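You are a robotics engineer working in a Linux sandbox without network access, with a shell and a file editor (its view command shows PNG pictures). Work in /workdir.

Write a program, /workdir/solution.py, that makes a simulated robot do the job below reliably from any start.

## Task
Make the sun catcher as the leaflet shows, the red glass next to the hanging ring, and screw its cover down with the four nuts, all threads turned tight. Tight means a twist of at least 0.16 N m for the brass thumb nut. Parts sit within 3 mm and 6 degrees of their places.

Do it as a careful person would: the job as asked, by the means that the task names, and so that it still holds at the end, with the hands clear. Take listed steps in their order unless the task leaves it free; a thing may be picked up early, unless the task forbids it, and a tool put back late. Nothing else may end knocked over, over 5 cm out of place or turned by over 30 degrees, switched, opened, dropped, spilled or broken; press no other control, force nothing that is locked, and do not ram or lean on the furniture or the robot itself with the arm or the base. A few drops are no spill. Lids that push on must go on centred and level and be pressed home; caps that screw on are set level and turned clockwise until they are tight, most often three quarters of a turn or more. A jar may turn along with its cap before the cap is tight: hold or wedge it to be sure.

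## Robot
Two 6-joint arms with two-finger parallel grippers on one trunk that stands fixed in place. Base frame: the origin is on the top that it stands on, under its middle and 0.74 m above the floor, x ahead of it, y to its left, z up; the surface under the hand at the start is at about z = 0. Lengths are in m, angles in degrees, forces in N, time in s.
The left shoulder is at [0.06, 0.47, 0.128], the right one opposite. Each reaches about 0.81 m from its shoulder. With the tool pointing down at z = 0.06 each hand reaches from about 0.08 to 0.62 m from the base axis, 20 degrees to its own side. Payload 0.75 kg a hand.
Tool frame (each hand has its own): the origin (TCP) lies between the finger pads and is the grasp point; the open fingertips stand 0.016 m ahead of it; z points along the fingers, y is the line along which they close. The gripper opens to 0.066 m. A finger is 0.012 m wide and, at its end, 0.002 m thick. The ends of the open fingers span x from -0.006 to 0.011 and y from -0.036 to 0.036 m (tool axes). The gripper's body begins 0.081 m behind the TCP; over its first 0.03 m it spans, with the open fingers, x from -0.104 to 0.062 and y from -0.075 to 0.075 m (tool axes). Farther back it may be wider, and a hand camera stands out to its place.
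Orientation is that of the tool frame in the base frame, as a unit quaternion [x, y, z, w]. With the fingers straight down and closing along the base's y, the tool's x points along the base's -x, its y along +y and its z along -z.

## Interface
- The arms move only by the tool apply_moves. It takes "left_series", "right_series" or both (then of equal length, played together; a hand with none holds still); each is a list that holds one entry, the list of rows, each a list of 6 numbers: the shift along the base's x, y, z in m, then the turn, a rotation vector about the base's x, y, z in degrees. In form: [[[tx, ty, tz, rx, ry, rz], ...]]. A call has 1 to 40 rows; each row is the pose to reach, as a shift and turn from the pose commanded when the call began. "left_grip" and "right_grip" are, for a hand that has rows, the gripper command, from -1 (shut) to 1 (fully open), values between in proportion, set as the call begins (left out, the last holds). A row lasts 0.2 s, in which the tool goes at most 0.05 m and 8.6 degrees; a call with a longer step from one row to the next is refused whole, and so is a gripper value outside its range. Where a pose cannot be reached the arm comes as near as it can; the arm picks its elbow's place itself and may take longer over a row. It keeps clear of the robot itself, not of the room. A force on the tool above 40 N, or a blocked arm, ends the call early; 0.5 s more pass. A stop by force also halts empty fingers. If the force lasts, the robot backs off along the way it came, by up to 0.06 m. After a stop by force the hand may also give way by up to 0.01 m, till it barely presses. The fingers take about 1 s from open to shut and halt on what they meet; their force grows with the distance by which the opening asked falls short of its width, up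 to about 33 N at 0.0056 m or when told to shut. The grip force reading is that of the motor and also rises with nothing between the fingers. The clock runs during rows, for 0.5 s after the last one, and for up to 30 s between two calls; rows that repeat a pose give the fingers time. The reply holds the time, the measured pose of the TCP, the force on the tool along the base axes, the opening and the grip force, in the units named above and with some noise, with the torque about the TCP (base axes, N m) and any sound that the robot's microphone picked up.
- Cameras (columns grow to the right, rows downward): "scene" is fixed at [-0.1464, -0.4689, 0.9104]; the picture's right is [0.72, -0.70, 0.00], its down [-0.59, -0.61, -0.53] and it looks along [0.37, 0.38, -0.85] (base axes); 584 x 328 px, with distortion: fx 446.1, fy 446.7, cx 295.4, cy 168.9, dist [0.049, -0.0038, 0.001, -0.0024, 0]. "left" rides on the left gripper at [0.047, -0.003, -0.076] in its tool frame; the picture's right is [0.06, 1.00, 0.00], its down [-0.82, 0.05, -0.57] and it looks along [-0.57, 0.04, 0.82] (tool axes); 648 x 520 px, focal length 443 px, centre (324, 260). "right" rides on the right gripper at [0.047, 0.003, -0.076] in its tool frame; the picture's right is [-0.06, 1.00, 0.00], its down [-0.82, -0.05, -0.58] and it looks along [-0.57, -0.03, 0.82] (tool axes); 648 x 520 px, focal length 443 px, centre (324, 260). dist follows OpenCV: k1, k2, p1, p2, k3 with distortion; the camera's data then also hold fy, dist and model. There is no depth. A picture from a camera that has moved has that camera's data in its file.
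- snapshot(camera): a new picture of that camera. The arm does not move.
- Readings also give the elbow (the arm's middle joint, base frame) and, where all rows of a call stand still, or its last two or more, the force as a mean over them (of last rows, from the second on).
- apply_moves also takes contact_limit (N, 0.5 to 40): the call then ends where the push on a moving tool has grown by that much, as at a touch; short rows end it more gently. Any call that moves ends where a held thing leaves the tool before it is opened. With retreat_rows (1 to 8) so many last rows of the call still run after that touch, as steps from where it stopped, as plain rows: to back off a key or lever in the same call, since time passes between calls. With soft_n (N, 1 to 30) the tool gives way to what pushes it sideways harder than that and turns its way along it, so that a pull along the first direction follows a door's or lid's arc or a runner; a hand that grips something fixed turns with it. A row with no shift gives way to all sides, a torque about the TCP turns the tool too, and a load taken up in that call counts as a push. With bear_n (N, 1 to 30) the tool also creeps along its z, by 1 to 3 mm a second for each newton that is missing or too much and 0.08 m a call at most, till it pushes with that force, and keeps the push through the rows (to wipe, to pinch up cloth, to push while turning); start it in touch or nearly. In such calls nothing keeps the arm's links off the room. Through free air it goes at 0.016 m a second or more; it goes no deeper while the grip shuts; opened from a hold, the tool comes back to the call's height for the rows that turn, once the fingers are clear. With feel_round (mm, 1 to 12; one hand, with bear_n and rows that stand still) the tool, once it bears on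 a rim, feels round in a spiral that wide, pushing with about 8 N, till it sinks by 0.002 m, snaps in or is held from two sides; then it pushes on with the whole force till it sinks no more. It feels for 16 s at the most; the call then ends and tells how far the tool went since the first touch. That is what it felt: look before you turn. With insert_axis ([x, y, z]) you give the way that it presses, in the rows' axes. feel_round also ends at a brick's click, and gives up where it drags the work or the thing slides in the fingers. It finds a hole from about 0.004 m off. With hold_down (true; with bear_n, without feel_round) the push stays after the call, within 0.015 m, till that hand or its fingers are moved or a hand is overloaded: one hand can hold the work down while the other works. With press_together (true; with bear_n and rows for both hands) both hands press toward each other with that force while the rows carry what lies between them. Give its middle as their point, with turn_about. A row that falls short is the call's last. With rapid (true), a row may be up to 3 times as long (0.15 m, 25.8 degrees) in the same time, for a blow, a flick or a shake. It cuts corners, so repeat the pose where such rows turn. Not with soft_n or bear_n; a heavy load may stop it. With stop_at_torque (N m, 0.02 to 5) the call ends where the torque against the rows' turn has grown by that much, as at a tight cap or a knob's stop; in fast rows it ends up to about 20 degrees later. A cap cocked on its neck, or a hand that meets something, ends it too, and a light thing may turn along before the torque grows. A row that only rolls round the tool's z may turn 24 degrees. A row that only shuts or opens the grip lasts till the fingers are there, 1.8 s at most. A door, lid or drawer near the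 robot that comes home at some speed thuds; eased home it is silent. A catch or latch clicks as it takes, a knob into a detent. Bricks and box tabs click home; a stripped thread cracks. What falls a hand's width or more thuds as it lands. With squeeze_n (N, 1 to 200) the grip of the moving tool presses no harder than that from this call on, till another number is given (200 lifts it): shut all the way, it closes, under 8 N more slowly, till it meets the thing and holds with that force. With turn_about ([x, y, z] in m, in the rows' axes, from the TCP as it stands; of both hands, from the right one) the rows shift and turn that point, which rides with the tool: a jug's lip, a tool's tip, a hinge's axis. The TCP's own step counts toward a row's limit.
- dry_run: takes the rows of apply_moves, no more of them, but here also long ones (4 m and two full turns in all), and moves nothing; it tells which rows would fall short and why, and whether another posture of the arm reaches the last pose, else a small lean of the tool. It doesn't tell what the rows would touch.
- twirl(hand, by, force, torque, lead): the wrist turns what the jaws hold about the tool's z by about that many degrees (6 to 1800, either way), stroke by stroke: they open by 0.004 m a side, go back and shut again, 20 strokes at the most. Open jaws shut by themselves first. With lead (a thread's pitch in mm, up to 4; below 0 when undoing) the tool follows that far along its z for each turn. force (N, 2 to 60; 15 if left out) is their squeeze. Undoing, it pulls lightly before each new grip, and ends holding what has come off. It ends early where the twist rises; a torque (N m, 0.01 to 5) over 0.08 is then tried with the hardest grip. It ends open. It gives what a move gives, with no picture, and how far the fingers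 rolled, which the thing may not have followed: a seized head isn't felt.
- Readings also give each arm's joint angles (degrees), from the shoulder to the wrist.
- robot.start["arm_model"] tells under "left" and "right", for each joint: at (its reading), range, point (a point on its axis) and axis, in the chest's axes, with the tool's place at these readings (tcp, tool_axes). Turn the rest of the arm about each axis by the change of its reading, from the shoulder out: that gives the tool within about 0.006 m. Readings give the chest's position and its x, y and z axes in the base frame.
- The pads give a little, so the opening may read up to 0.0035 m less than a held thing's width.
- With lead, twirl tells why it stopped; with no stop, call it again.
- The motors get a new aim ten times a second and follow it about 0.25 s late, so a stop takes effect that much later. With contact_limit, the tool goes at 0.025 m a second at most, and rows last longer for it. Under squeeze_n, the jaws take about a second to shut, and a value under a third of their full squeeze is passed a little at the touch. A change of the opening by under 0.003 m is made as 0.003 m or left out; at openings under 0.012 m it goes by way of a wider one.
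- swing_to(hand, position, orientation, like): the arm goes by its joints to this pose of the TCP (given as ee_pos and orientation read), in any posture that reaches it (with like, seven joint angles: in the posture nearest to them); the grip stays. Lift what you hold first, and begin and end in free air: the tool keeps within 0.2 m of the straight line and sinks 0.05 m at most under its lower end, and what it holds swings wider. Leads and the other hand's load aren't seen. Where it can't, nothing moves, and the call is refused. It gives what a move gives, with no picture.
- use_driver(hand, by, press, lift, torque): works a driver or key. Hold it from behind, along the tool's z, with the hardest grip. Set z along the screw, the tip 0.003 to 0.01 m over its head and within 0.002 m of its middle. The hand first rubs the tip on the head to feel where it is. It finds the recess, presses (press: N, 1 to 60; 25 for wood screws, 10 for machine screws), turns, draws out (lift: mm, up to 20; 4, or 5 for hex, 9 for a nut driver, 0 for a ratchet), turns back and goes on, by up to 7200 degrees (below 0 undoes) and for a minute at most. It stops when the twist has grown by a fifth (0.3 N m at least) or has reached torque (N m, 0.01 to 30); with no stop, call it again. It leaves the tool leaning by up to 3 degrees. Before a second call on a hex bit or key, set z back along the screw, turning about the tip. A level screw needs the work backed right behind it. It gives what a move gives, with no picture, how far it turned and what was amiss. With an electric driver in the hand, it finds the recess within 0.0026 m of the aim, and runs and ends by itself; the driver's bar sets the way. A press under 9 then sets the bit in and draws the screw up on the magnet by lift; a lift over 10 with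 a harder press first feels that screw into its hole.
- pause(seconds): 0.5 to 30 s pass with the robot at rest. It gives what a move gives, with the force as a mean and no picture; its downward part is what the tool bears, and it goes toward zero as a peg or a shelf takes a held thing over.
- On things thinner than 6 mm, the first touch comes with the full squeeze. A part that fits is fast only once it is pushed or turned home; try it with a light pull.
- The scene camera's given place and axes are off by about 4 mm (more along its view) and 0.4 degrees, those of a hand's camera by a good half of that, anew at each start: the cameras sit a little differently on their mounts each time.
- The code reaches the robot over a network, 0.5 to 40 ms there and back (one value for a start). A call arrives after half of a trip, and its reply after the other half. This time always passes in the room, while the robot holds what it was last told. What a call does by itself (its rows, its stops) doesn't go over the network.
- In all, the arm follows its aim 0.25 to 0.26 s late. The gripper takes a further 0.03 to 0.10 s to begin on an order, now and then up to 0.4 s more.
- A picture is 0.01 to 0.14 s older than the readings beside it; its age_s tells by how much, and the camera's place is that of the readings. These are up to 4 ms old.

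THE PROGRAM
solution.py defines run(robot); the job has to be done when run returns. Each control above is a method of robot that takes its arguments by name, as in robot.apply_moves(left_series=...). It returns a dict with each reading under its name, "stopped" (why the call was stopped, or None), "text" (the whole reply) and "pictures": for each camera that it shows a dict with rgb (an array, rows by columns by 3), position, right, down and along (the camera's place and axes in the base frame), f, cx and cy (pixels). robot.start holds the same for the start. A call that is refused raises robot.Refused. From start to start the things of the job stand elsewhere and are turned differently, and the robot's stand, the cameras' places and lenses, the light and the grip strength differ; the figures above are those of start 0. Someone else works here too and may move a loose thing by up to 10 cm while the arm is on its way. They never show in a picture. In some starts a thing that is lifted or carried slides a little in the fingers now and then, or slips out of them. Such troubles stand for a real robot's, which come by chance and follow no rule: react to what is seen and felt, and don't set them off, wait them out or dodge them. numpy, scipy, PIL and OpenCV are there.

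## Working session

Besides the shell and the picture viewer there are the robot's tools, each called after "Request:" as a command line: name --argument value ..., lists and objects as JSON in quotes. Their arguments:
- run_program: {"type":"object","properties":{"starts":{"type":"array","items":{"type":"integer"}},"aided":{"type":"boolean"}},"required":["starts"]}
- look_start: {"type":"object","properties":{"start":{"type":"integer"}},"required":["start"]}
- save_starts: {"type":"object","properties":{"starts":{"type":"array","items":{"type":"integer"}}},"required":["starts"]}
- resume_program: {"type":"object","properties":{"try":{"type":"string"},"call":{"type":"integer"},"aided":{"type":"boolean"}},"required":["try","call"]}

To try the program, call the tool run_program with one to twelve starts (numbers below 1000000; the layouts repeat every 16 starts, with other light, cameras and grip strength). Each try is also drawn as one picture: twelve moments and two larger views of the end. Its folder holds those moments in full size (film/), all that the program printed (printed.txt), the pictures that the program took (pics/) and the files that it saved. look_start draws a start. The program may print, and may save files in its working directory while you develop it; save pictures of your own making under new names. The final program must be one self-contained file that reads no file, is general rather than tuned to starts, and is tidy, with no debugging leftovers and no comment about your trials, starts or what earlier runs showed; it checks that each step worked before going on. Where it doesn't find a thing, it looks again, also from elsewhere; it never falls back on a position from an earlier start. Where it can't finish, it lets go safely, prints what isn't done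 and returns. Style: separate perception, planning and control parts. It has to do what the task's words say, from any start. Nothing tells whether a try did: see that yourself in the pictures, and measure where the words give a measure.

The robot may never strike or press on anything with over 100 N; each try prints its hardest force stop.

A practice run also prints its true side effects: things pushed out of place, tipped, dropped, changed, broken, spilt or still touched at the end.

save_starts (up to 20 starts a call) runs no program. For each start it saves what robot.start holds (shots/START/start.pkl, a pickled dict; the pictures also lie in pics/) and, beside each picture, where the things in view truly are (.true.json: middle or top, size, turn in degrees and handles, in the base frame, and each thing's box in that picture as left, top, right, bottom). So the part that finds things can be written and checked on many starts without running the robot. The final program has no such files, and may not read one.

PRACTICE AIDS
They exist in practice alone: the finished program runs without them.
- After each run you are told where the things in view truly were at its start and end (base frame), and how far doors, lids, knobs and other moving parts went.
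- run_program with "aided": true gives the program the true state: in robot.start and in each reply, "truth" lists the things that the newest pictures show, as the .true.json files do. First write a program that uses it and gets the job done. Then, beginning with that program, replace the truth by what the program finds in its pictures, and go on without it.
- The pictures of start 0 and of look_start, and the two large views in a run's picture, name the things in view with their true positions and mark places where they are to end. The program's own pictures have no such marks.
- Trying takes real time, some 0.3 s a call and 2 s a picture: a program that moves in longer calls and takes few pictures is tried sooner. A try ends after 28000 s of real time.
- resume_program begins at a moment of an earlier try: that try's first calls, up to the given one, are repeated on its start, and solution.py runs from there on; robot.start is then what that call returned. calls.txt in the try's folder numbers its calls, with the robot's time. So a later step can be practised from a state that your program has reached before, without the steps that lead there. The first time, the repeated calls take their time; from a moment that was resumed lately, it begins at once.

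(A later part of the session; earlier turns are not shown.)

```bash
cd /workdir; cat src/00_head.py src/10_geometry.py src/20_shapes.py
```

```text
"""Assemble the sun catcher: glass into the frame, cover over the studs, four nuts tight.

The file has five parts: geometry, the shapes of the parts, perception, planning and
control. The job at the end strings them together in the leaflet's order.
"""

import contextlib
import itertools
from dataclasses import dataclass
from functools import cached_property

import cv2
import numpy as np
from scipy.optimize import least_squares
from scipy.spatial.transform import Rotation

MM = 0.001
DEG = np.pi / 180


class Trouble(Exception):
    """A step did not work out."""


class GivingUp(Exception):
    """A step did not work out however often it was tried."""


# ======================================================================
# Geometry
# ======================================================================

UP = np.array([0.0, 0.0, 1.0])


def unit(v):
    return np.asarray(v, float) / np.linalg.norm(v, axis=-1, keepdims=True)


def rotation(vector):
    return cv2.Rodrigues(np.asarray(vector, float))[0]


def rotation_vector(matrix):
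    return Rotation.from_matrix(matrix[:3, :3]).as_rotvec()


def rotation_toward(axis):
    """The least turn that brings the z axis to this direction."""
    axis = unit(axis)
    normal = np.array([-axis[1], axis[0], 0.0])
    return rotation(normal * np.arctan2(np.linalg.norm(normal), axis[2]) / max(np.linalg.norm(normal), 1e-12))


def pose(position=(0.0, 0.0, 0.0), turn=(0.0, 0.0, 0.0)):
    """A 4 x 4 pose from a position and a rotation (matrix or vector)."""
    turn = np.asarray(turn, float)
    result = np.eye(4)
    result[:3, :3] = turn if turn.ndim == 2 else rotation(turn)
    result[:3, 3] = position
    return result


def level_pose(position, yaw):
    return pose(position, (0.0, 0.0, yaw))


def inverse(t):
    return pose(-t[:3, :3].T @ t[:3, 3], t[:3, :3].T)


def apply(t, points):
    return np.asarray(points) @ t[:3, :3].T + t[:3, 3]


def shifted(t, shift):
    return pose(t[:3, 3] + shift, t[:3, :3])


def nudged(t, step):
    """The pose shifted by step[:3] and turned about its own origin by step[3:]."""
    return pose(t[:3, 3] + step[:3], rotation(step[3:]) @ t[:3, :3])


def difference(target, start):
    """The step for which nudged(start, step) is target."""
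    return np.r_[target[:3, 3] - start[:3, 3], rotation_vector(target[:3, :3] @ start[:3, :3].T)]


def yaw_of(t):
    return np.arctan2(t[1, 0] - t[0, 1], t[0, 0] + t[1, 1])


def tilt_of(t):
    return np.arccos(np.clip(t[2, 2], -1.0, 1.0))


def wrap(angle, period=2 * np.pi):
    return (angle + period / 2) % period - period / 2


def heading(angle):
    return np.array([np.cos(angle), np.sin(angle), 0.0])


def flat_distance(a, b):
    return float(np.hypot(a[0] - b[0], a[1] - b[1]))


def circle(radius, count, z=0.0, phase=0.0):
    angles = phase + np.arange(count) * 2 * np.pi / count
    return np.c_[radius * np.cos(angles), radius * np.sin(angles), np.full(count, z)]


def hand_pose(position, yaw, pitch=0.0):
    """Fingers down, the camera looking toward yaw; a pitch above 0 steepens its view."""
    down = np.diag([-1.0, 1.0, -1.0])
    return pose(position, rotation((0, 0, yaw)) @ rotation((0, pitch, 0)) @ down)


class Kinematics:
    """The nominal chain of one arm."""

    JOINTS = [0, 1, 3, 4, 5, 6]
    MARGIN = np.radians([6.0, 4.0, 7.0, 6.0, 4.0, 9.0])

    def __init__(self, start, side):
        model, chest = start["arm_model"][side], np.array(start["chest position"])
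        self.home = np.radians(model["at"])[self.JOINTS]
        self.points = np.array(model["point"])[self.JOINTS] + chest
        self.axes = unit(np.array(model["axis"])[self.JOINTS])
        self.limits = np.radians(model["range"])[self.JOINTS]
        tool_axes = Rotation.from_matrix(np.array(model["tool_axes"]).T).as_matrix()
        self.tool = pose(np.array(model["tcp"]) + chest, tool_axes)
        self.shoulder = self.points[1]
        self.clockwise = -np.sign(self.axes[5, 2])

    def chain(self, q):
        """The tool's pose, and each joint's axis and a point on it."""
        turn, shift = np.eye(3), np.zeros(3)
        axes, points = np.empty((6, 3)), np.empty((6, 3))
        for i, angle in enumerate(q - self.home):
            axes[i], points[i] = turn @ self.axes[i], turn @ self.points[i] + shift
            turn = turn @ rotation(self.axes[i] * angle)
            shift = points[i] - turn @ self.points[i]
        return pose(shift, turn) @ self.tool, axes, points

    def forward(self, q):
        return self.chain(q)[0]

    def jacobian(self, q):
        tool, axes, points = self.chain(q)
        return tool, np.vstack([np.cross(axes, tool[:3, 3] - points).T, axes.T])

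    def levers(self, q):
        """How far out the wrist hangs from the shoulder and from the elbow."""
        _, axes, points = self.chain(q)
        result = np.zeros(6)
        for i in (1, 2):
            result[i] = np.cross(points[4] - points[i], -UP) @ axes[i]
        return result

    def solve(self, target, seed):
        """The joints near seed that give target, or None. Limits are not checked."""
        q = np.array(seed, float)
        for _ in range(60):
            tool, jacobian = self.jacobian(q)
            error = difference(target, tool)
            if np.abs(error).max() < 2e-6:
                return q
            step = np.linalg.solve(jacobian.T @ jacobian + 1e-6 * np.eye(6), jacobian.T @ error)
            q += step * min(1.0, 0.4 / np.abs(step).max())
        return None

    def seed(self, target):
        """A rough elbow-up posture for a downward target."""
        q = self.home.copy()
        now, wanted = self.tool[:3, 3] - self.shoulder, target[:3, 3] - self.shoulder
        swing = wrap(np.arctan2(wanted[1], wanted[0]) - np.arctan2(now[1], now[0]))
        q[0] += swing * np.sign(self.axes[0, 2])
        roll = wrap(rotation_vector(target[:3, :3] @ self.forward(q)[:3, :3].T)[2])
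        q[5] = wrap(q[5] - roll * self.clockwise)
        return q

    def between(self, first, last, share):
        """A posture on the way: round the shoulder and about the wrist by the joints, else in a straight line."""
        middle = first + share * (last - first)
        ends = [self.forward(np.r_[middle[0], q[1:5], middle[5]]) for q in (first, last)]
        q = self.solve(nudged(ends[0], share * difference(ends[1], ends[0])), middle)
        return middle if q is None else q

    def rolled(self, q, wrist):
        """The posture with the wrist at this angle, counted clockwise from above."""
        return np.r_[q[:5], self.clockwise * wrist]

    def allowed(self, q, share=1.0):
        """Whether the joints keep this share of their margins from their limits."""
        return bool(np.all((q > self.limits[:, 0] + share * self.MARGIN) & (q < self.limits[:, 1] - share * self.MARGIN)))
# ======================================================================
# The shapes and colours of the parts
# ======================================================================

FULL_OPENING = 0.066
FINGER_TIP = 16 * MM  # ahead of the TCP
PAD_MIDDLE = 3 * MM  # along the tool's x

PLATE_RADIUS = 95 * MM
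FRAME_TOP = 12 * MM
POCKET_FLOOR = 3 * MM
STUD_CIRCLE, STUD_RADIUS, STUD_TOP = 83 * MM, 3 * MM, 40 * MM
RING_CIRCLE, RING_RADIUS = 105 * MM, 11 * MM
COVER_THICKNESS, COVER_STORED_TOP, COVER_HOLE_RADIUS = 6 * MM, 26 * MM, 3.75 * MM
GLASS_HEIGHT, GLASS_BEVEL, GLASS_BEVEL_HEIGHT = 18 * MM, 1.2 * MM, 1.8 * MM
COVER_TOP = POCKET_FLOOR + GLASS_HEIGHT + COVER_THICKNESS
WEDGE_INNER, WEDGE_OUTER, SUN_APOTHEM = 34 * MM, 69 * MM, 21 * MM
WEDGE_MIDDLE = (WEDGE_INNER + WEDGE_OUTER) / 2
NUT_RADIUS, NUT_HEIGHT, NUT_BORE, NUT_BEVEL, NUT_COLLAR = 11.15 * MM, 13 * MM, 4.4 * MM, 0.5 * MM, 3 * MM
THREAD_PITCH, THREAD_LENGTH = 1 * MM, 6 * MM  # a nut slides down its stud to this far above the cover
LEAFLET_WIDTH, LEAFLET_DEPTH, LEAFLET_HEIGHT = 0.42, 0.193, 0.265
EIGHTH = np.pi / 4


def ramp(x):
    return np.clip(x + 0.5, 0.0, 1.0)


@dataclass(frozen=True)
class Paint:
    """A range of hues (degrees) and of saturations. Where the picture is overexposed, the paint looks yellower and paler."""

    hues: tuple
    saturations: tuple
    darkest: float = 0.12
    yellowing: float = 0.0
    paling: float = 0.0
    shaded_walls: bool = False

    def likeness(self, hsv):
        hue, saturation, value = np.moveaxis(hsv, -1, 0)
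        clipped = ramp((value - 0.97) / 0.04)
        half = (self.hues[1] + self.yellowing * clipped - self.hues[0]) / 2
        in_hue = ramp((half - np.abs(wrap(hue - self.hues[0] - half, 360))) / (2 + 0.1 * (self.hues[1] - self.hues[0])))
        rich = ramp((saturation - self.saturations[0] + self.paling * clipped) / 0.1) * ramp((self.saturations[1] - saturation) / 0.08)
        return in_hue * rich * ramp((value - self.darkest) / 0.06)


PAINTS = {
    "red": Paint((-14, 10), (0.5, 1.1)),
    "orange": Paint((11, 25), (0.72, 1.1), 0.3, yellowing=10, paling=0.04),
    "amber": Paint((34, 54), (0.65, 1.1), 0.3, yellowing=11, paling=0.2),
    "green": Paint((90, 135), (0.42, 1.1)),
    "blue": Paint((208, 245), (0.45, 1.1)),
    "brass": Paint((29, 56), (0.55, 1.1), yellowing=9),
    "wood": Paint((17, 34), (0.5, 0.92), yellowing=8, shaded_walls=True),
}


def octagon(apothem, z=0.0, phase=0.0):
    return circle(apothem / np.cos(EIGHTH / 2), 8, z, phase)


def trapezoid(inner, outer, half_spoke, z=0.0):
    """One eighth of the ring between two radii, along x, less half a spoke on either side."""
    near, far = np.array([inner, outer]) * np.tan(EIGHTH / 2) - half_spoke / np.cos(EIGHTH / 2)
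    return np.array([[inner, -near, z], [outer, -far, z], [outer, far, z], [inner, near, z]])


def sides(polygon):
    return np.stack([polygon, np.roll(polygon, -1, axis=0)], axis=1)


def outside_by(polygon, points):
    """Roughly how far points lie outside a convex, anticlockwise polygon, seen from above."""
    normals = unit(np.cross(np.roll(polygon, -1, axis=0) - polygon, UP))
    return (points @ normals.T - (polygon * normals).sum(axis=1)).max(axis=-1)


class Plate:
    """The top face of a fretted disc. Its x axis runs along a spoke.

    Windows 0 to 7 go round from that spoke and window 8 is in the middle. Glass stands
    out of those that are filled. A thin plate gives the height of its wall: where that
    shows, its upper edge is not told from its lower one, so the rim is left out there.
    """

    paint = PAINTS["wood"]
    area = np.pi * PLATE_RADIUS ** 2

    def __init__(self, apothem, inner, outer, half_spoke, filled=(), wall=0.0):
        self.wall = wall
        window = trapezoid(inner, outer, half_spoke)
        self.windows = [apply(level_pose((0, 0, 0), (k + 0.5) * EIGHTH), window) for k in range(8)] + [octagon(apothem)]
        self.filled = [self.windows[k] for k in filled]
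        self.rim = circle(PLATE_RADIUS, 120)
        self.corners = self.rim[::5] - COVER_THICKNESS * UP
        whole = np.concatenate([sides(w[::-1]) for w in self.windows])
        cuts = np.linspace(whole[:, 0], whole[:, 1], 7, axis=1)
        self.all_edges = np.concatenate([sides(self.rim), np.stack([cuts[:, :-1], cuts[:, 1:]], axis=2).reshape(-1, 2, 3)])

    def edges(self, eye):
        """The edges to look for from eye, each with the part on its left."""
        middles = self.all_edges.mean(axis=1)
        sight = middles + (eye - middles) / max(eye[2], 0.03) * np.array([5 * MM, 9 * MM])[:, None, None]
        clear = np.ones(len(middles), bool)
        to_eye = eye - self.rim
        clear[:len(self.rim)] = self.wall * (unit(self.rim) * to_eye).sum(axis=1) / (to_eye ** 2).sum(axis=1) < 0.004
        for window in self.filled:
            clear &= (outside_by(window, sight) > 0.8 * MM).all(axis=0)
        return self.all_edges[clear]


class Solid:
    """A prism with a bevel round its top, and its origin in its middle.

    rings are its outlines from the foot up to the bevel and on top; hole is that of a bore.
    turns are guesses at its yaw, one of which is near whichever way it lies, and
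    flanks are the directions of the side faces on which it may come to stand.
    """

    def __init__(self, paint, rings, turns, flanks, hole=np.empty((0, 3))):
        self.paint, self.corners = paint, np.concatenate(rings)
        tilts = [np.zeros(3)] + [heading(k * np.pi / 3) * 22 * DEG for k in range(6)]
        self.attitudes = [rotation(tilt) @ rotation(yaw * UP) for yaw in turns for tilt in tilts]
        self.attitudes += [rotation(yaw * UP) @ rotation((0, np.pi / 2, 0)) @ rotation(-flank * UP)
                           for yaw in np.radians(np.arange(0, 360, 15)) for flank in flanks]
        self.creases = np.concatenate([sides(ring) for ring in rings[1:]])
        below = np.concatenate(rings[:-1])
        self.facing = unit(np.cross(self.creases[:, 1] - self.creases[:, 0], self.creases[:, 0] - below))
        self.drop = np.linalg.norm(np.cross(unit(self.creases[:, 1] - self.creases[:, 0]), self.creases[:, 0] - below), axis=1)
        self.hole = sides(hole[::-1])
        self.height = np.ptp(self.corners[:, 2])
        moments = cv2.moments((rings[-2][:, :2] / MM).astype(np.float32))
        self.area = moments["m00"] * MM ** 2
        self.centroid = np.array([moments["m10"], moments["m01"], 0.0]) / moments["m00"] * MM

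    def silhouette(self, eye):
        rays = (self.corners - eye) @ rotation_toward(eye)
        hull = cv2.convexHull((rays[:, :2] / -rays[:, 2:] * 1000).astype(np.float32), returnPoints=False)
        return sides(self.corners[hull.ravel()])

    def edges(self, eye):
        """The silhouette, and each crease that has a face wide enough to see below it."""
        if eye[2] < self.height:
            return self.silhouette(eye)
        sight = eye - self.creases[:, 0]
        width = self.drop * (self.facing * sight).sum(axis=1) / (sight ** 2).sum(axis=1)
        return np.concatenate([self.silhouette(eye), self.creases[width > 0.008], self.hole])


def glass(colour, sunk=0.0):
    """The sun or a wedge, less its sunk foot. The x axis runs square to two parallel faces, outward for a wedge."""
    top = GLASS_HEIGHT / 2
    rings = []
    for z, inset in ((sunk - top, 0.0), (top - GLASS_BEVEL_HEIGHT, 0.0), (top, GLASS_BEVEL)):
        if colour == "amber":
            rings.append(octagon(SUN_APOTHEM - inset, z, EIGHTH / 2))
        else:
            rings.append(trapezoid(WEDGE_INNER + inset, WEDGE_OUTER - inset, 6 * MM + inset, z) - [WEDGE_MIDDLE, 0, 0])
    period, flanks = (45, [0]) if colour == "amber" else (360, [0, 112.5, -112.5])
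    return Solid(PAINTS[colour], rings, np.radians(np.arange(0, period, 15)), np.radians(flanks))


def nut():
    top = NUT_HEIGHT / 2
    profile = [(0.6 * NUT_RADIUS, -top), (NUT_RADIUS, NUT_COLLAR - top), (NUT_RADIUS, top - NUT_BEVEL), (NUT_RADIUS - NUT_BEVEL, top)]
    return Solid(PAINTS["brass"], [circle(radius, 32, z) for radius, z in profile], [0.0], [0.0], circle(NUT_BORE, 16, top))


def frame_with(filled):
    return Plate(21.6 * MM, 33.4 * MM, 69.6 * MM, 5.4 * MM, filled)


FRAME = frame_with(())
COVER = Plate(18.6 * MM, 36.4 * MM, 66.6 * MM, 8.4 * MM, wall=COVER_THICKNESS)
WEDGES = ("red", "orange", "green", "blue")
COLOURS = ("amber", *WEDGES)
SOLIDS = {colour: glass(colour) for colour in COLOURS} | {"brass": nut()}
SEATED = {colour: glass(colour, FRAME_TOP - POCKET_FLOOR) for colour in COLOURS} | {"brass": nut()}


def finger_corners(opening, side):
    """Corners of one finger's hull in the tool frame; side is 1 or -1."""
    corners = np.array([[9, 0, 16], [9, 2, 16], [-2, 0, 16], [-2, 2, 16],
                        [20, 6, -40], [20, 27, -40], [-22.5, 6, -40], [-22.5, 27, -40]]) * MM
    return (corners + [0, opening / 2, 0]) * [1, side, 1]


@dataclass(frozen=True)
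class Slot:
    """Where a part belongs on the frame: the number of its window, or of its stud."""

    kind: str
    number: int = 0

    def __str__(self):
        return {"amber": "the sun", "cover": "the cover", "brass": f"the nut on stud {self.number + 1}"}.get(
            self.kind, f"the {self.kind} glass in pocket {self.number + 1}")

    @property
    def places(self):
        """The part's right poses in the axes of the frame's top, whose x points to the ring."""
        glass_top = POCKET_FLOOR + GLASS_HEIGHT - FRAME_TOP
        if self.kind == "cover":
            return [level_pose((glass_top + COVER_THICKNESS) * UP, 2 * k * EIGHTH) for k in range(4)]
        if self.kind == "brass":
            stud = heading((2 * self.number + 1) * EIGHTH) * STUD_CIRCLE
            return [level_pose(stud + (glass_top + COVER_THICKNESS + NUT_HEIGHT / 2) * UP, k * 15 * DEG) for k in range(24)]
        middle = (glass_top - GLASS_HEIGHT / 2) * UP
        if self.kind == "amber":
            return [level_pose(middle, (k + 0.5) * EIGHTH) for k in range(8)]
        angle = (self.number + 0.5) * EIGHTH
        return [level_pose(middle + heading(angle) * WEDGE_MIDDLE, angle)]


GLASS_SLOTS = [Slot("amber", 8), Slot("red", 0), Slot("red", 7), Slot("orange", 1), Slot("orange", 6),
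               Slot("blue", 3), Slot("blue", 4), Slot("green", 2), Slot("green", 5)]
COVER_SLOT = Slot("cover")
NUT_SLOTS = [Slot("brass", k) for k in (0, 2, 1, 3)]
```

Request:
run_program --starts '[32,35,36,44,45,46,47,48,49,50,51,52]' --aided true

```text
start 32: the program ran to its end; ended at 1661 s after 1141 calls; force stops 0; side effects: none; picture: runs/028_start32/film.png
truly, at the start (base frame, m): round pocket frame middle [0.208, 0.014, 0.02], turned 0.0 degrees; amber glass sun middle [0.285, -0.32, 0.017], turned -80.0 degrees; orange glass wedge middle [0.294, -0.152, 0.017], turned -37.0 degrees; red glass wedge middle [0.348, -0.32, 0.017], turned -79.0 degrees; red glass wedge middle [0.099, -0.236, 0.009], turned -82.0 degrees; orange glass wedge middle [0.416, -0.26, 0.016], turned -84.0 degrees; green glass wedge middle [0.106, -0.162, 0.009], turned 64.0 degrees; blue glass wedge middle [0.305, -0.243, 0.017], turned -180.0 degrees; blue glass wedge middle [0.152, -0.369, 0.012], turned 136.0 degrees; green glass wedge middle [0.42, -0.32, 0.015], turned -68.0 degrees; fretted cover middle [0.313, 0.26, 0.023], turned -90.0 degrees; brass thumb nut middle [0.154, 0.375, 0.008], turned -124.0 degrees; brass thumb nut middle [0.079, 0.28, 0.007], turned 77.0 degrees; brass thumb nut middle [0.029, 0.188, 0.007], turned -143.0 degrees; brass thumb nut middle [0.177, 0.179, 0.015], turned -90.0 degrees; sun catcher leaflet middle [0.567, 0.021, 0.133], turned -89.0 degrees
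truly, at the end (base frame, m): round pocket frame middle [0.197, 0.032, 0.02], turned -6.0 degrees; amber glass sun middle [0.196, 0.021, 0.012], turned 16.0 degrees; orange glass wedge middle [0.151, 0.046, 0.012], turned 152.0 degrees; red glass wedge middle [0.22, 0.066, 0.012], turned 61.0 degrees; red glass wedge middle [0.181, 0.07, 0.012], turned 106.0 degrees; orange glass wedge middle [0.245, 0.035, 0.012], turned 16.0 degrees; green glass wedge middle [0.147, 0.007, 0.012], turned -164.0 degrees; blue glass wedge middle [0.171, -0.024, 0.012], turned -119.0 degrees; blue glass wedge middle [0.209, -0.029, 0.012], turned -74.0 degrees; green glass wedge middle [0.24, -0.004, 0.012], turned -29.0 degrees; fretted cover middle [0.195, 0.021, 0.024], turned -96.0 degrees; brass thumb nut middle [0.26, 0.073, 0.033], turned -113.0 degrees; brass thumb nut middle [0.247, -0.044, 0.033], turned 133.0 degrees; brass thumb nut middle [0.131, -0.031, 0.033], turned -95.0 degrees; brass thumb nut middle [0.144, 0.086, 0.033], turned -160.0 degrees; fretwork board middle [0.285, 0.261, 0.01], turned -90.0 degrees
put the blue glass in pocket 5: the right arm was stopped: stopped in row 6 (right hand): the held thing left the tool; the commanded pose is now the measured one
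The sun catcher is assembled and its nuts are tight.

start 35: the program ran to its end; ended at 1705 s after 1176 calls; force stops 0; side effects: none; picture: runs/028_start35/film.png
truly, at the start (base frame, m): round pocket frame middle [0.296, 0.014, 0.02], turned 75.0 degrees; amber glass sun middle [0.287, -0.37, 0.014], turned -134.0 degrees; orange glass wedge middle [0.426, -0.274, 0.013], turned 9.0 degrees; red glass wedge middle [0.395, -0.369, 0.013], turned 158.0 degrees; red glass wedge middle [-0.001, -0.159, 0.009], turned 107.0 degrees; orange glass wedge middle [0.369, -0.25, 0.017], turned -2.0 degrees; green glass wedge middle [0.101, -0.17, 0.009], turned 150.0 degrees; blue glass wedge middle [0.307, -0.237, 0.017], turned 13.0 degrees; blue glass wedge middle [0.158, -0.342, 0.017], turned -152.0 degrees; green glass wedge middle [0.424, -0.171, 0.013], turned -104.0 degrees; fretted cover middle [0.313, 0.26, 0.023], turned -90.0 degrees; brass thumb nut middle [0.031, 0.214, 0.007], turned -60.0 degrees; brass thumb nut middle [0.026, 0.167, 0.007], turned 148.0 degrees; slab glass board middle [0.285, -0.25, 0.004], turned -90.0 degrees; fretwork board middle [0.285, 0.26, 0.01], turned -90.0 degrees; sun catcher leaflet middle [0.565, -0.025, 0.133], turned -88.0 degrees
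truly, at the end (base frame, m): round pocket frame middle [0.29, 0.026, 0.02], turned 72.0 degrees; amber glass sun middle [0.301, 0.022, 0.012], turned -177.0 degrees; orange glass wedge middle [0.267, -0.017, 0.012], turned -131.0 degrees; red glass wedge middle [0.261, 0.056, 0.012], turned 139.0 degrees; red glass wedge middle [0.249, 0.018, 0.012], turned -176.0 degrees; orange glass wedge middle [0.297, 0.073, 0.012], turned 94.0 degrees; green glass wedge middle [0.334, 0.061, 0.012], turned 49.0 degrees; blue glass wedge middle [0.352, 0.026, 0.012], turned 4.0 degrees; blue glass wedge middle [0.339, -0.012, 0.012], turned -41.0 degrees; green glass wedge middle [0.304, -0.029, 0.012], turned -86.0 degrees; fretted cover middle [0.3, 0.023, 0.024], turned -108.0 degrees; brass thumb nut middle [0.263, 0.097, 0.034], turned 46.0 degrees; brass thumb nut middle [0.374, 0.059, 0.033], turned 55.0 degrees; brass thumb nut middle [0.337, -0.052, 0.033], turned 134.0 degrees; brass thumb nut middle [0.226, -0.015, 0.033], turned 160.0 degrees; fretwork board middle [0.285, 0.26, 0.01], turned -90.0 degrees
The sun catcher is assembled and its nuts are tight.

start 36: the program ran to its end; ended at 1759 s after 1228 calls; force stops 0; side effects: none; picture: runs/028_start36/film.png
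truly, at the start (base frame, m): round pocket frame middle [0.341, 0.007, 0.02], turned -95.0 degrees; amber glass sun middle [0.294, -0.276, 0.017], turned -87.0 degrees; orange glass wedge middle [0.381, -0.146, 0.017], turned 138.0 degrees; red glass wedge middle [0.414, -0.234, 0.017], turned 3.0 degrees; red glass wedge middle [0.036, -0.169, 0.009], turned 93.0 degrees; orange glass wedge middle [0.479, -0.238, 0.016], turned -89.0 degrees; green glass wedge middle [0.201, -0.153, 0.012], turned -30.0 degrees; blue glass wedge middle [0.427, -0.314, 0.017], turned -35.0 degrees; blue glass wedge middle [0.272, -0.34, 0.017], turned -6.0 degrees; green glass wedge middle [0.461, -0.16, 0.017], turned 150.0 degrees; fretted cover middle [0.377, 0.289, 0.023], turned -94.0 degrees; brass thumb nut middle [0.191, 0.329, 0.007], turned 155.0 degrees; brass thumb nut middle [0.058, 0.275, 0.007], turned -47.0 degrees; brass thumb nut middle [0.088, 0.228, 0.007], turned -21.0 degrees; brass thumb nut middle [0.107, 0.164, 0.007], turned 71.0 degrees; slab glass board middle [0.349, -0.242, 0.004], turned -89.0 degrees
truly, at the end (base frame, m): round pocket frame middle [0.337, 0.007, 0.02], turned -126.0 degrees; amber glass sun middle [0.328, 0.014, 0.012], turned -148.0 degrees; orange glass wedge middle [0.372, 0.04, 0.012], turned 31.0 degrees; red glass wedge middle [0.378, 0.002, 0.012], turned -14.0 degrees; red glass wedge middle [0.355, -0.03, 0.012], turned -58.0 degrees; orange glass wedge middle [0.316, -0.037, 0.012], turned -104.0 degrees; green glass wedge middle [0.34, 0.063, 0.012], turned 77.0 degrees; blue glass wedge middle [0.278, 0.025, 0.012], turned 167.0 degrees; blue glass wedge middle [0.301, 0.057, 0.012], turned 122.0 degrees; green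 glass wedge middle [0.285, -0.013, 0.012], turned -149.0 degrees; fretted cover middle [0.328, 0.013, 0.024], turned -126.0 degrees; brass thumb nut middle [0.41, 0.026, 0.033], turned -179.0 degrees; brass thumb nut middle [0.341, -0.069, 0.033], turned -114.0 degrees; brass thumb nut middle [0.315, 0.095, 0.034], turned -77.0 degrees; brass thumb nut middle [0.246, 0.0, 0.033], turned -2.0 degrees; fretwork board middle [0.349, 0.291, 0.01], turned -94.0 degrees
The sun catcher is assembled and its nuts are tight.

start 44: the program ran to its end; ended at 1524 s after 1016 calls; force stops 0; side effects: none; picture: runs/028_start44/film.png
truly, at the start (base frame, m): round pocket frame middle [0.324, 0.028, 0.02], turned -98.0 degrees; amber glass sun middle [0.335, -0.349, 0.017], turned -11.0 degrees; orange glass wedge middle [0.342, -0.173, 0.017], turned 28.0 degrees; red glass wedge middle [0.453, -0.243, 0.017], turned -89.0 degrees; red glass wedge middle [0.104, -0.167, 0.009], turned 129.0 degrees; orange glass wedge middle [0.48, -0.316, 0.009], turned 176.0 degrees; green glass wedge middle [0.241, -0.131, 0.014], turned 113.0 degrees; blue glass wedge middle [0.335, -0.25, 0.017], turned 168.0 degrees; blue glass wedge middle [0.079, -0.342, 0.009], turned 107.0 degrees; green glass wedge middle [0.45, -0.161, 0.017], turned -19.0 degrees; fretted cover middle [0.38, 0.265, 0.023], turned -94.0 degrees; brass thumb nut middle [0.076, 0.283, 0.007], turned 142.0 degrees; brass thumb nut middle [0.113, 0.166, 0.007], turned 66.0 degrees; brass thumb nut middle [0.239, 0.193, 0.015], turned -94.0 degrees; slab glass board middle [0.335, -0.25, 0.004], turned -90.0 degrees; fretwork board middle [0.352, 0.267, 0.01], turned -94.0 degrees
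truly, at the end (base frame, m): round pocket frame middle [0.32, 0.039, 0.02], turned -106.0 degrees; amber glass sun middle [0.31, 0.041, 0.012], turned -38.0 degrees; orange glass wedge middle [0.342, 0.082, 0.012], turned 52.0 degrees; red glass wedge middle [0.351, 0.01, 0.012], turned -38.0 degrees; red glass wedge middle [0.361, 0.048, 0.012], turned 7.0 degrees; orange glass wedge middle [0.316, -0.01, 0.012], turned -83.0 degrees; green glass wedge middle [0.278, 0.001, 0.012], turned -128.0 degrees; blue glass wedge middle [0.269, 0.074, 0.012], turned 142.0 degrees; blue glass wedge middle [0.258, 0.036, 0.012], turned -173.0 degrees; green glass wedge middle [0.304, 0.093, 0.012], turned 97.0 degrees; fretted cover middle [0.31, 0.043, 0.024], turned -106.0 degrees; brass thumb nut middle [0.35, -0.031, 0.033], turned -124.0 degrees; brass thumb nut middle [0.269, 0.114, 0.034], turned -164.0 degrees; brass thumb nut middle [0.238, 0.001, 0.033], turned 11.0 degrees; brass thumb nut middle [0.382, 0.082, 0.033], turned 118.0 degrees; fretwork board middle [0.345, 0.264, 0.01], turned -92.0 degrees
The sun catcher is assembled and its nuts are tight.

start 45: the program ran to its end; ended at 1567 s after 1103 calls; force stops 0; side effects: none; picture: runs/028_start45/film.png
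truly, at the start (base frame, m): round pocket frame middle [0.29, 0.006, 0.02], turned 178.0 degrees; amber glass sun middle [0.322, -0.364, 0.015], turned -45.0 degrees; orange glass wedge middle [0.311, -0.152, 0.017], turned -131.0 degrees; red glass wedge middle [0.412, -0.369, 0.014], turned -123.0 degrees; red glass wedge middle [0.187, -0.274, 0.012], turned 31.0 degrees; orange glass wedge middle [0.445, -0.242, 0.017], turned -71.0 degrees; green glass wedge middle [0.109, -0.175, 0.009], turned 124.0 degrees; blue glass wedge middle [0.329, -0.222, 0.017], turned -44.0 degrees; blue glass wedge middle [0.08, -0.323, 0.009], turned 123.0 degrees; green glass wedge middle [0.434, -0.187, 0.017], turned -87.0 degrees; fretted cover middle [0.368, 0.252, 0.023], turned -88.0 degrees; brass thumb nut middle [0.221, 0.344, 0.015], turned 32.0 degrees; brass thumb nut middle [0.105, 0.159, 0.007], turned -89.0 degrees; slab glass board middle [0.335, -0.25, 0.004], turned -90.0 degrees; sun catcher leaflet middle [0.603, -0.005, 0.133], turned -91.0 degrees; fretwork board middle [0.34, 0.251, 0.01], turned -88.0 degrees
truly, at the end (base frame, m): round pocket frame middle [0.279, 0.032, 0.02], turned 167.0 degrees; amber glass sun middle [0.282, 0.042, 0.012], turned -81.0 degrees; orange glass wedge middle [0.324, 0.012, 0.012], turned -36.0 degrees; red glass wedge middle [0.252, 0.0, 0.012], turned -126.0 degrees; red glass wedge middle [0.291, -0.009, 0.012], turned -81.0 degrees; orange glass wedge middle [0.231, 0.034, 0.012], turned -170.0 degrees; green glass wedge middle [0.333, 0.051, 0.012], turned 10.0 degrees; blue glass wedge middle [0.312, 0.084, 0.012], turned 55.0 degrees; blue glass wedge middle [0.273, 0.093, 0.012], turned 99.0 degrees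; green glass wedge middle [0.239, 0.072, 0.012], turned 145.0 degrees; fretted cover middle [0.281, 0.043, 0.024], turned -103.0 degrees; brass thumb nut middle [0.211, -0.002, 0.033], turned -39.0 degrees; brass thumb nut middle [0.237, 0.112, 0.034], turned -6.0 degrees; brass thumb nut middle [0.325, -0.028, 0.033], turned -70.0 degrees; fretwork board middle [0.34, 0.251, 0.01], turned -88.0 degrees; slab glass board middle [0.335, -0.25, 0.004], turned -90.0 degrees
The sun catcher is assembled and its nuts are tight.

start 46: the program ran to its end; ended at 1639 s after 1130 calls; force stops 0; side effects: none; picture: runs/028_start46/film.png
truly, at the start (base frame, m): round pocket frame middle [0.262, 0.01, 0.02], turned -94.0 degrees; amber glass sun middle [0.292, -0.347, 0.017], turned -87.0 degrees; orange glass wedge middle [0.281, -0.161, 0.017], turned -11.0 degrees; red glass wedge middle [0.419, -0.325, 0.015], turned 59.0 degrees; red glass wedge middle [0.114, -0.167, 0.009], turned 143.0 degrees; orange glass wedge middle [0.369, -0.25, 0.017], turned -2.0 degrees; green glass wedge middle [0.2, -0.137, 0.015], turned 157.0 degrees; blue glass wedge middle [0.298, -0.286, 0.017], turned -54.0 degrees; blue glass wedge middle [0.201, -0.32, 0.017], turned 5.0 degrees; green glass wedge middle [0.392, -0.141, 0.016], turned 33.0 degrees; fretted cover middle [0.33, 0.248, 0.023], turned -85.0 degrees; brass thumb nut middle [0.067, 0.333, 0.007], turned 47.0 degrees; brass thumb nut middle [0.193, 0.263, 0.015], turned -85.0 degrees; brass thumb nut middle [0.071, 0.195, 0.007], turned 48.0 degrees; brass thumb nut middle [0.202, 0.155, 0.015], turned -85.0 degrees; sun catcher leaflet middle [0.564, -0.011, 0.133], turned -90.0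 degrees
truly, at the end (base frame, m): round pocket frame middle [0.238, 0.032, 0.02], turned -130.0 degrees; amber glass sun middle [0.23, 0.038, 0.012], turned -153.0 degrees; orange glass wedge middle [0.276, 0.062, 0.012], turned 27.0 degrees; red glass wedge middle [0.254, -0.007, 0.012], turned -63.0 degrees; red glass wedge middle [0.28, 0.024, 0.012], turned -18.0 degrees; orange glass wedge middle [0.213, -0.01, 0.012], turned -108.0 degrees; green glass wedge middle [0.245, 0.088, 0.012], turned 72.0 degrees; blue glass wedge middle [0.18, 0.055, 0.012], turned 162.0 degrees; blue glass wedge middle [0.206, 0.085, 0.012], turned 117.0 degrees; green glass wedge middle [0.184, 0.015, 0.012], turned -153.0 degrees; fretted cover middle [0.23, 0.039, 0.024], turned -131.0 degrees; brass thumb nut middle [0.223, 0.122, 0.034], turned 25.0 degrees; brass thumb nut middle [0.147, 0.032, 0.033], turned 164.0 degrees; brass thumb nut middle [0.237, -0.044, 0.033], turned -85.0 degrees; brass thumb nut middle [0.313, 0.046, 0.033], turned -121.0 degrees; fretwork board middle [0.302, 0.247, 0.01], turned -85.0 degrees
put the nut on stud 2: neither hand reaches its place
tighten the nut on stud 4: the nut was not where it was expected
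tighten the nut on stud 4: the nut was not where it was expected
The sun catcher is assembled and its nuts are tight.

start 47: the program ran to its end; ended at 1499 s after 1055 calls; force stops 0; side effects: none; picture: runs/028_start47/film.png
truly, at the start (base frame, m): round pocket frame middle [0.314, 0.005, 0.02], turned -90.0 degrees; amber glass sun middle [0.381, -0.32, 0.017], turned 90.0 degrees; orange glass wedge middle [0.475, -0.298, 0.012], turned 102.0 degrees; red glass wedge middle [0.287, -0.136, 0.017], turned 109.0 degrees; red glass wedge middle [0.238, -0.212, 0.017], turned -14.0 degrees; orange glass wedge middle [0.412, -0.242, 0.017], turned 1.0 degrees; blue glass wedge middle [0.329, -0.246, 0.017], turned 171.0 degrees; blue glass wedge middle [0.145, -0.313, 0.009], turned 44.0 degrees; green glass wedge middle [0.448, -0.169, 0.017], turned -80.0 degrees; fretted cover middle [0.382, 0.235, 0.023], turned -98.0 degrees; brass thumb nut middle [0.158, 0.374, 0.007], turned -105.0 degrees; brass thumb nut middle [0.158, 0.298, 0.007], turned 4.0 degrees; brass thumb nut middle [0.163, 0.215, 0.007], turned -42.0 degrees; fretwork board middle [0.354, 0.239, 0.01], turned -98.0 degrees; slab glass board middle [0.329, -0.246, 0.004], turned -87.0 degrees; sun catcher leaflet middle [0.613, 0.014, 0.133], turned -90.0 degrees
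truly, at the end (base frame, m): round pocket frame middle [0.315, 0.019, 0.02], turned -101.0 degrees; amber glass sun middle [0.305, 0.021, 0.012], turned 57.0 degrees; orange glass wedge middle [0.315, -0.03, 0.012], turned -78.0 degrees; red glass wedge middle [0.355, 0.032, 0.012], turned 12.0 degrees; red glass wedge middle [0.348, -0.008, 0.012], turned -33.0 degrees; orange glass wedge middle [0.333, 0.064, 0.012], turned 56.0 degrees; green glass wedge middle [0.294, 0.071, 0.012], turned 102.0 degrees; blue glass wedge middle [0.254, 0.01, 0.012], turned -168.0 degrees; blue glass wedge middle [0.262, 0.049, 0.012], turned 147.0 degrees; green glass wedge middle [0.277, -0.022, 0.012], turned -123.0 degrees; fretted cover middle [0.304, 0.021, 0.024], turned -101.0 degrees; brass thumb nut middle [0.351, -0.048, 0.033], turned 25.0 degrees; brass thumb nut middle [0.258, 0.089, 0.034], turned -23.0 degrees; brass thumb nut middle [0.236, -0.026, 0.033], turned -129.0 degrees; brass thumb nut middle [0.373, 0.067, 0.033], turned 106.0 degrees; slab glass board middle [0.329, -0.246, 0.004], turned -87.0 degrees
The sun catcher is assembled and its nuts are tight.

start 48: the program ran to its end; ended at 1553 s after 1058 calls; force stops 0; side effects: none; picture: runs/028_start48/film.png
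truly, at the start (base frame, m): round pocket frame middle [0.208, 0.014, 0.02], turned 0.0 degrees; amber glass sun middle [0.285, -0.32, 0.017], turned -80.0 degrees; orange glass wedge middle [0.294, -0.152, 0.017], turned -37.0 degrees; red glass wedge middle [0.348, -0.32, 0.017], turned -79.0 degrees; red glass wedge middle [0.099, -0.236, 0.009], turned -82.0 degrees; orange glass wedge middle [0.416, -0.26, 0.016], turned -84.0 degrees; green glass wedge middle [0.106, -0.162, 0.009], turned 64.0 degrees; blue glass wedge middle [0.305, -0.243, 0.017], turned -180.0 degrees; blue glass wedge middle [0.152, -0.369, 0.012], turned 136.0 degrees; green glass wedge middle [0.42, -0.32, 0.015], turned -68.0 degrees; fretted cover middle [0.313, 0.26, 0.023], turned -90.0 degrees; brass thumb nut middle [0.154, 0.375, 0.008], turned -124.0 degrees; brass thumb nut middle [0.079, 0.28, 0.007], turned 77.0 degrees; brass thumb nut middle [0.029, 0.188, 0.007], turned -143.0 degrees; brass thumb nut middle [0.177, 0.179, 0.015], turned -90.0 degrees; sun catcher leaflet middle [0.567, 0.021, 0.133], turned -89.0 degrees
truly, at the end (base frame, m): round pocket frame middle [0.207, 0.041, 0.02], turned -7.0 degrees; amber glass sun middle [0.205, 0.03, 0.012], turned 15.0 degrees; orange glass wedge middle [0.161, 0.056, 0.012], turned 151.0 degrees; red glass wedge middle [0.23, 0.075, 0.012], turned 60.0 degrees; red glass wedge middle [0.192, 0.08, 0.012], turned 105.0 degrees; orange glass wedge middle [0.255, 0.044, 0.012], turned 15.0 degrees; green glass wedge middle [0.156, 0.017, 0.012], turned -165.0 degrees; blue glass wedge middle [0.18, -0.014, 0.012], turned -119.0 degrees; blue glass wedge middle [0.22, -0.019, 0.012], turned -75.0 degrees; green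 glass wedge middle [0.25, 0.005, 0.012], turned -29.0 degrees; fretted cover middle [0.205, 0.031, 0.024], turned -98.0 degrees; brass thumb nut middle [0.271, 0.081, 0.033], turned -75.0 degrees; brass thumb nut middle [0.14, -0.02, 0.033], turned 28.0 degrees; brass thumb nut middle [0.256, -0.035, 0.033], turned -111.0 degrees; brass thumb nut middle [0.154, 0.096, 0.033], turned -163.0 degrees; fretwork board middle [0.285, 0.261, 0.01], turned -90.0 degrees
The sun catcher is assembled and its nuts are tight.

start 49: the program ran to its end; ended at 1192 s after 871 calls; force stops 0; side effects: none; picture: runs/028_start49/film.png
truly, at the start (base frame, m): round pocket frame middle [0.355, 0.02, 0.02], turned 95.0 degrees; amber glass sun middle [0.337, -0.334, 0.017], turned -83.0 degrees; orange glass wedge middle [0.346, -0.163, 0.017], turned -34.0 degrees; red glass wedge middle [0.416, -0.359, 0.017], turned 152.0 degrees; red glass wedge middle [0.233, -0.233, 0.017], turned -114.0 degrees; orange glass wedge middle [0.45, -0.279, 0.017], turned 40.0 degrees; green glass wedge middle [0.148, -0.137, 0.009], turned 110.0 degrees; blue glass wedge middle [0.303, -0.255, 0.017], turned 75.0 degrees; blue glass wedge middle [0.11, -0.353, 0.009], turned 15.0 degrees; green glass wedge middle [0.428, -0.198, 0.017], turned -17.0 degrees; fretted cover middle [0.375, 0.262, 0.023], turned -86.0 degrees; brass thumb nut middle [0.08, 0.295, 0.007], turned 163.0 degrees; fretwork board middle [0.347, 0.26, 0.01], turned -86.0 degrees; slab glass board middle [0.341, -0.264, 0.004], turned -93.0 degrees; sun catcher leaflet middle [0.622, -0.07, 0.133], turned -94.0 degrees
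truly, at the end (base frame, m): round pocket frame middle [0.356, 0.028, 0.02], turned 95.0 degrees; amber glass sun middle [0.366, 0.028, 0.012], turned -107.0 degrees; orange glass wedge middle [0.351, -0.021, 0.012], turned -108.0 degrees; red glass wedge middle [0.318, 0.044, 0.012], turned 163.0 degrees; red glass wedge middle [0.321, 0.004, 0.012], turned -152.0 degrees; orange glass wedge middle [0.342, 0.074, 0.012], turned 118.0 degrees; green glass wedge middle [0.382, 0.078, 0.012], turned 73.0 degrees; blue glass wedge middle [0.416, 0.012, 0.012], turned -17.0 degrees; blue glass wedge middle [0.412, 0.053, 0.012], turned 28.0 degrees; green glass wedge middle [0.39, -0.017, 0.012], turned -63.0 degrees; fretted cover middle [0.367, 0.028, 0.024], turned -85.0 degrees; brass thumb nut middle [0.08, 0.295, 0.007], turned 163.0 degrees; brass thumb nut middle [0.429, -0.026, 0.041], turned 82.0 degrees; brass thumb nut middle [0.42, 0.092, 0.034], turned -7.0 degrees; brass thumb nut middle [0.313, -0.035, 0.034], turned -34.0 degrees; fretwork board middle [0.346, 0.262, 0.01], turned -87.0 degrees
put the blue glass in pocket 5: no such part is to be seen
run down the nut on stud 2: the nut was not where it was expected
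run down the nut on stud 2: the nut was not where it was expected
run down the nut on stud 2: the nut was not where it was expected
run down the nut on stud 2: the nut was not where it was expected
run down the nut on stud 2: the nut was not where it was expected
run down the nut on stud 2: the nut was not where it was expected
run down the nut on stud 2: the nut was not where it was expected
Giving up at this step: run down the nut on stud 2
Not done: the nut on stud 4 is not in place; the nut on stud 1 is not tight; the nut on stud 3 is not tight; the nut on stud 2 is not tight

start 50: the program ran to its end; ended at 1479 s after 998 calls; force stops 0; side effects: none; picture: runs/028_start50/film.png
truly, at the start (base frame, m): round pocket frame middle [0.299, 0.024, 0.02], turned -101.0 degrees; amber glass sun middle [0.302, -0.354, 0.016], turned 31.0 degrees; orange glass wedge middle [0.332, -0.164, 0.017], turned 169.0 degrees; red glass wedge middle [0.423, -0.295, 0.017], turned -152.0 degrees; orange glass wedge middle [0.39, -0.211, 0.017], turned -155.0 degrees; green glass wedge middle [0.201, -0.135, 0.014], turned 3.0 degrees; blue glass wedge middle [0.345, -0.271, 0.017], turned 89.0 degrees; blue glass wedge middle [0.101, -0.339, 0.009], turned -61.0 degrees; green glass wedge middle [0.428, -0.137, 0.014], turned 57.0 degrees; fretted cover middle [0.366, 0.268, 0.023], turned -91.0 degrees; brass thumb nut middle [0.131, 0.309, 0.007], turned -18.0 degrees; brass thumb nut middle [0.23, 0.244, 0.015], turned -91.0 degrees; brass thumb nut middle [0.088, 0.225, 0.007], turned 130.0 degrees; sun catcher leaflet middle [0.61, 0.09, 0.133], turned -85.0 degrees; fretwork board middle [0.338, 0.269, 0.01], turned -91.0 degrees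; slab glass board middle [0.325, -0.247, 0.004], turned -95.0 degrees
truly, at the end (base frame, m): round pocket frame middle [0.295, 0.044, 0.02], turned -105.0 degrees; amber glass sun middle [0.285, 0.047, 0.012], turned 8.0 degrees; orange glass wedge middle [0.315, 0.088, 0.012], turned 53.0 degrees; red glass wedge middle [0.325, 0.015, 0.012], turned -37.0 degrees; red glass wedge middle [0.335, 0.054, 0.012], turned 8.0 degrees; orange glass wedge middle [0.291, -0.004, 0.012], turned -82.0 degrees; green glass wedge middle [0.253, 0.006, 0.012], turned -127.0 degrees; blue glass wedge middle [0.244, 0.078, 0.012], turned 143.0 degrees; blue glass wedge middle [0.233, 0.039, 0.012], turned -172.0 degrees; green glass wedge middle [0.277, 0.098, 0.012], turned 98.0 degrees; fretted cover middle [0.284, 0.048, 0.024], turned -105.0 degrees; brass thumb nut middle [0.326, -0.025, 0.033], turned 56.0 degrees; brass thumb nut middle [0.243, 0.119, 0.034], turned 60.0 degrees; brass thumb nut middle [0.356, 0.089, 0.033], turned -120.0 degrees; brass thumb nut middle [0.213, 0.005, 0.033], turned -178.0 degrees; fretwork board middle [0.338, 0.269, 0.01], turned -91.0 degrees
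The sun catcher is assembled and its nuts are tight.

start 51: the program ran to its end; ended at 2052 s after 1464 calls; force stops 0; side effects: none; picture: runs/028_start51/film.png
truly, at the start (base frame, m): round pocket frame middle [0.296, 0.014, 0.02], turned 75.0 degrees; amber glass sun middle [0.287, -0.37, 0.014], turned -134.0 degrees; orange glass wedge middle [0.426, -0.273, 0.013], turned 9.0 degrees; red glass wedge middle [0.395, -0.368, 0.013], turned 158.0 degrees; red glass wedge middle [-0.001, -0.159, 0.009], turned 107.0 degrees; orange glass wedge middle [0.369, -0.25, 0.017], turned -2.0 degrees; green glass wedge middle [0.101, -0.17, 0.009], turned 150.0 degrees; blue glass wedge middle [0.307, -0.237, 0.017], turned 13.0 degrees; blue glass wedge middle [0.158, -0.342, 0.017], turned -152.0 degrees; green glass wedge middle [0.424, -0.171, 0.013], turned -104.0 degrees; fretted cover middle [0.313, 0.26, 0.023], turned -90.0 degrees; brass thumb nut middle [0.172, 0.394, 0.007], turned -2.0 degrees; brass thumb nut middle [0.125, 0.31, 0.007], turned 103.0 degrees; brass thumb nut middle [0.031, 0.214, 0.007], turned -59.0 degrees; brass thumb nut middle [0.025, 0.167, 0.007], turned 148.0 degrees; sun catcher leaflet middle [0.565, -0.025, 0.133], turned -88.0 degrees
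truly, at the end (base frame, m): round pocket frame middle [0.309, 0.059, 0.02], turned 57.0 degrees; amber glass sun middle [0.319, 0.053, 0.012], turned 170.0 degrees; orange glass wedge middle [0.277, 0.024, 0.012], turned -145.0 degrees; red glass wedge middle [0.289, 0.095, 0.012], turned 125.0 degrees; red glass wedge middle [0.267, 0.063, 0.012], turned 170.0 degrees; orange glass wedge middle [0.327, 0.104, 0.012], turned 80.0 degrees; green glass wedge middle [0.309, 0.002, 0.012], turned -100.0 degrees; blue glass wedge middle [0.348, 0.011, 0.012], turned -55.0 degrees; blue glass wedge middle [0.37, 0.044, 0.012], turned -10.0 degrees; green glass wedge middle [0.361, 0.083, 0.012], turned 35.0 degrees; fretted cover middle [0.318, 0.054, 0.024], turned -122.0 degrees; brass thumb nut middle [0.3, 0.134, 0.034], turned 103.0 degrees; brass thumb nut middle [0.399, 0.071, 0.033], turned 14.0 degrees; brass thumb nut middle [0.336, -0.028, 0.033], turned -135.0 degrees; brass thumb nut middle [0.237, 0.035, 0.033], turned 159.0 degrees; fretwork board middle [0.285, 0.26, 0.01], turned -90.0 degrees
put the blue glass in pocket 5: the right arm was stopped: out of reach
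The sun catcher is assembled and its nuts are tight.

start 52: the program ran to its end; ended at 1949 s after 1403 calls; force stops 0; side effects: none; picture: runs/028_start52/film.png
truly, at the start (base frame, m): round pocket frame middle [0.341, 0.007, 0.02], turned -95.0 degrees; amber glass sun middle [0.294, -0.276, 0.017], turned -87.0 degrees; orange glass wedge middle [0.381, -0.146, 0.017], turned 138.0 degrees; red glass wedge middle [0.414, -0.234, 0.017], turned 3.0 degrees; red glass wedge middle [0.036, -0.169, 0.009], turned 93.0 degrees; orange glass wedge middle [0.479, -0.238, 0.016], turned -89.0 degrees; green glass wedge middle [0.201, -0.153, 0.012], turned -30.0 degrees; blue glass wedge middle [0.427, -0.314, 0.017], turned -35.0 degrees; blue glass wedge middle [0.272, -0.34, 0.017], turned -6.0 degrees; green glass wedge middle [0.461, -0.16, 0.017], turned 150.0 degrees; fretted cover middle [0.377, 0.289, 0.023], turned -94.0 degrees; brass thumb nut middle [0.191, 0.329, 0.007], turned 155.0 degrees; brass thumb nut middle [0.058, 0.275, 0.007], turned -47.0 degrees; brass thumb nut middle [0.088, 0.228, 0.007], turned -21.0 degrees; brass thumb nut middle [0.107, 0.164, 0.007], turned 71.0 degrees; slab glass board middle [0.349, -0.242, 0.004], turned -89.0 degrees
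truly, at the end (base frame, m): round pocket frame middle [0.344, 0.011, 0.02], turned -116.0 degrees; amber glass sun middle [0.334, 0.015, 0.012], turned -138.0 degrees; orange glass wedge middle [0.372, 0.05, 0.012], turned 42.0 degrees; red glass wedge middle [0.385, 0.013, 0.012], turned -4.0 degrees; red glass wedge middle [0.368, -0.022, 0.012], turned -48.0 degrees; orange glass wedge middle [0.331, -0.036, 0.012], turned -93.0 degrees; green glass wedge middle [0.295, -0.019, 0.012], turned -138.0 degrees; blue glass wedge middle [0.282, 0.018, 0.012], turned 177.0 degrees; blue glass wedge middle [0.299, 0.054, 0.012], turned 132.0 degrees; green glass wedge middle [0.337, 0.067, 0.012], turned 87.0 degrees; fretted cover middle [0.334, 0.016, 0.024], turned -115.0 degrees; brass thumb nut middle [0.412, 0.043, 0.033], turned -66.0 degrees; brass thumb nut middle [0.362, -0.063, 0.033], turned 121.0 degrees; brass thumb nut middle [0.256, -0.012, 0.034], turned -4.0 degrees; brass thumb nut middle [0.306, 0.094, 0.034], turned 66.0 degrees; fretwork board middle [0.349, 0.291, 0.01], turned -94.0 degrees
The sun catcher is assembled and its nuts are tight.
```

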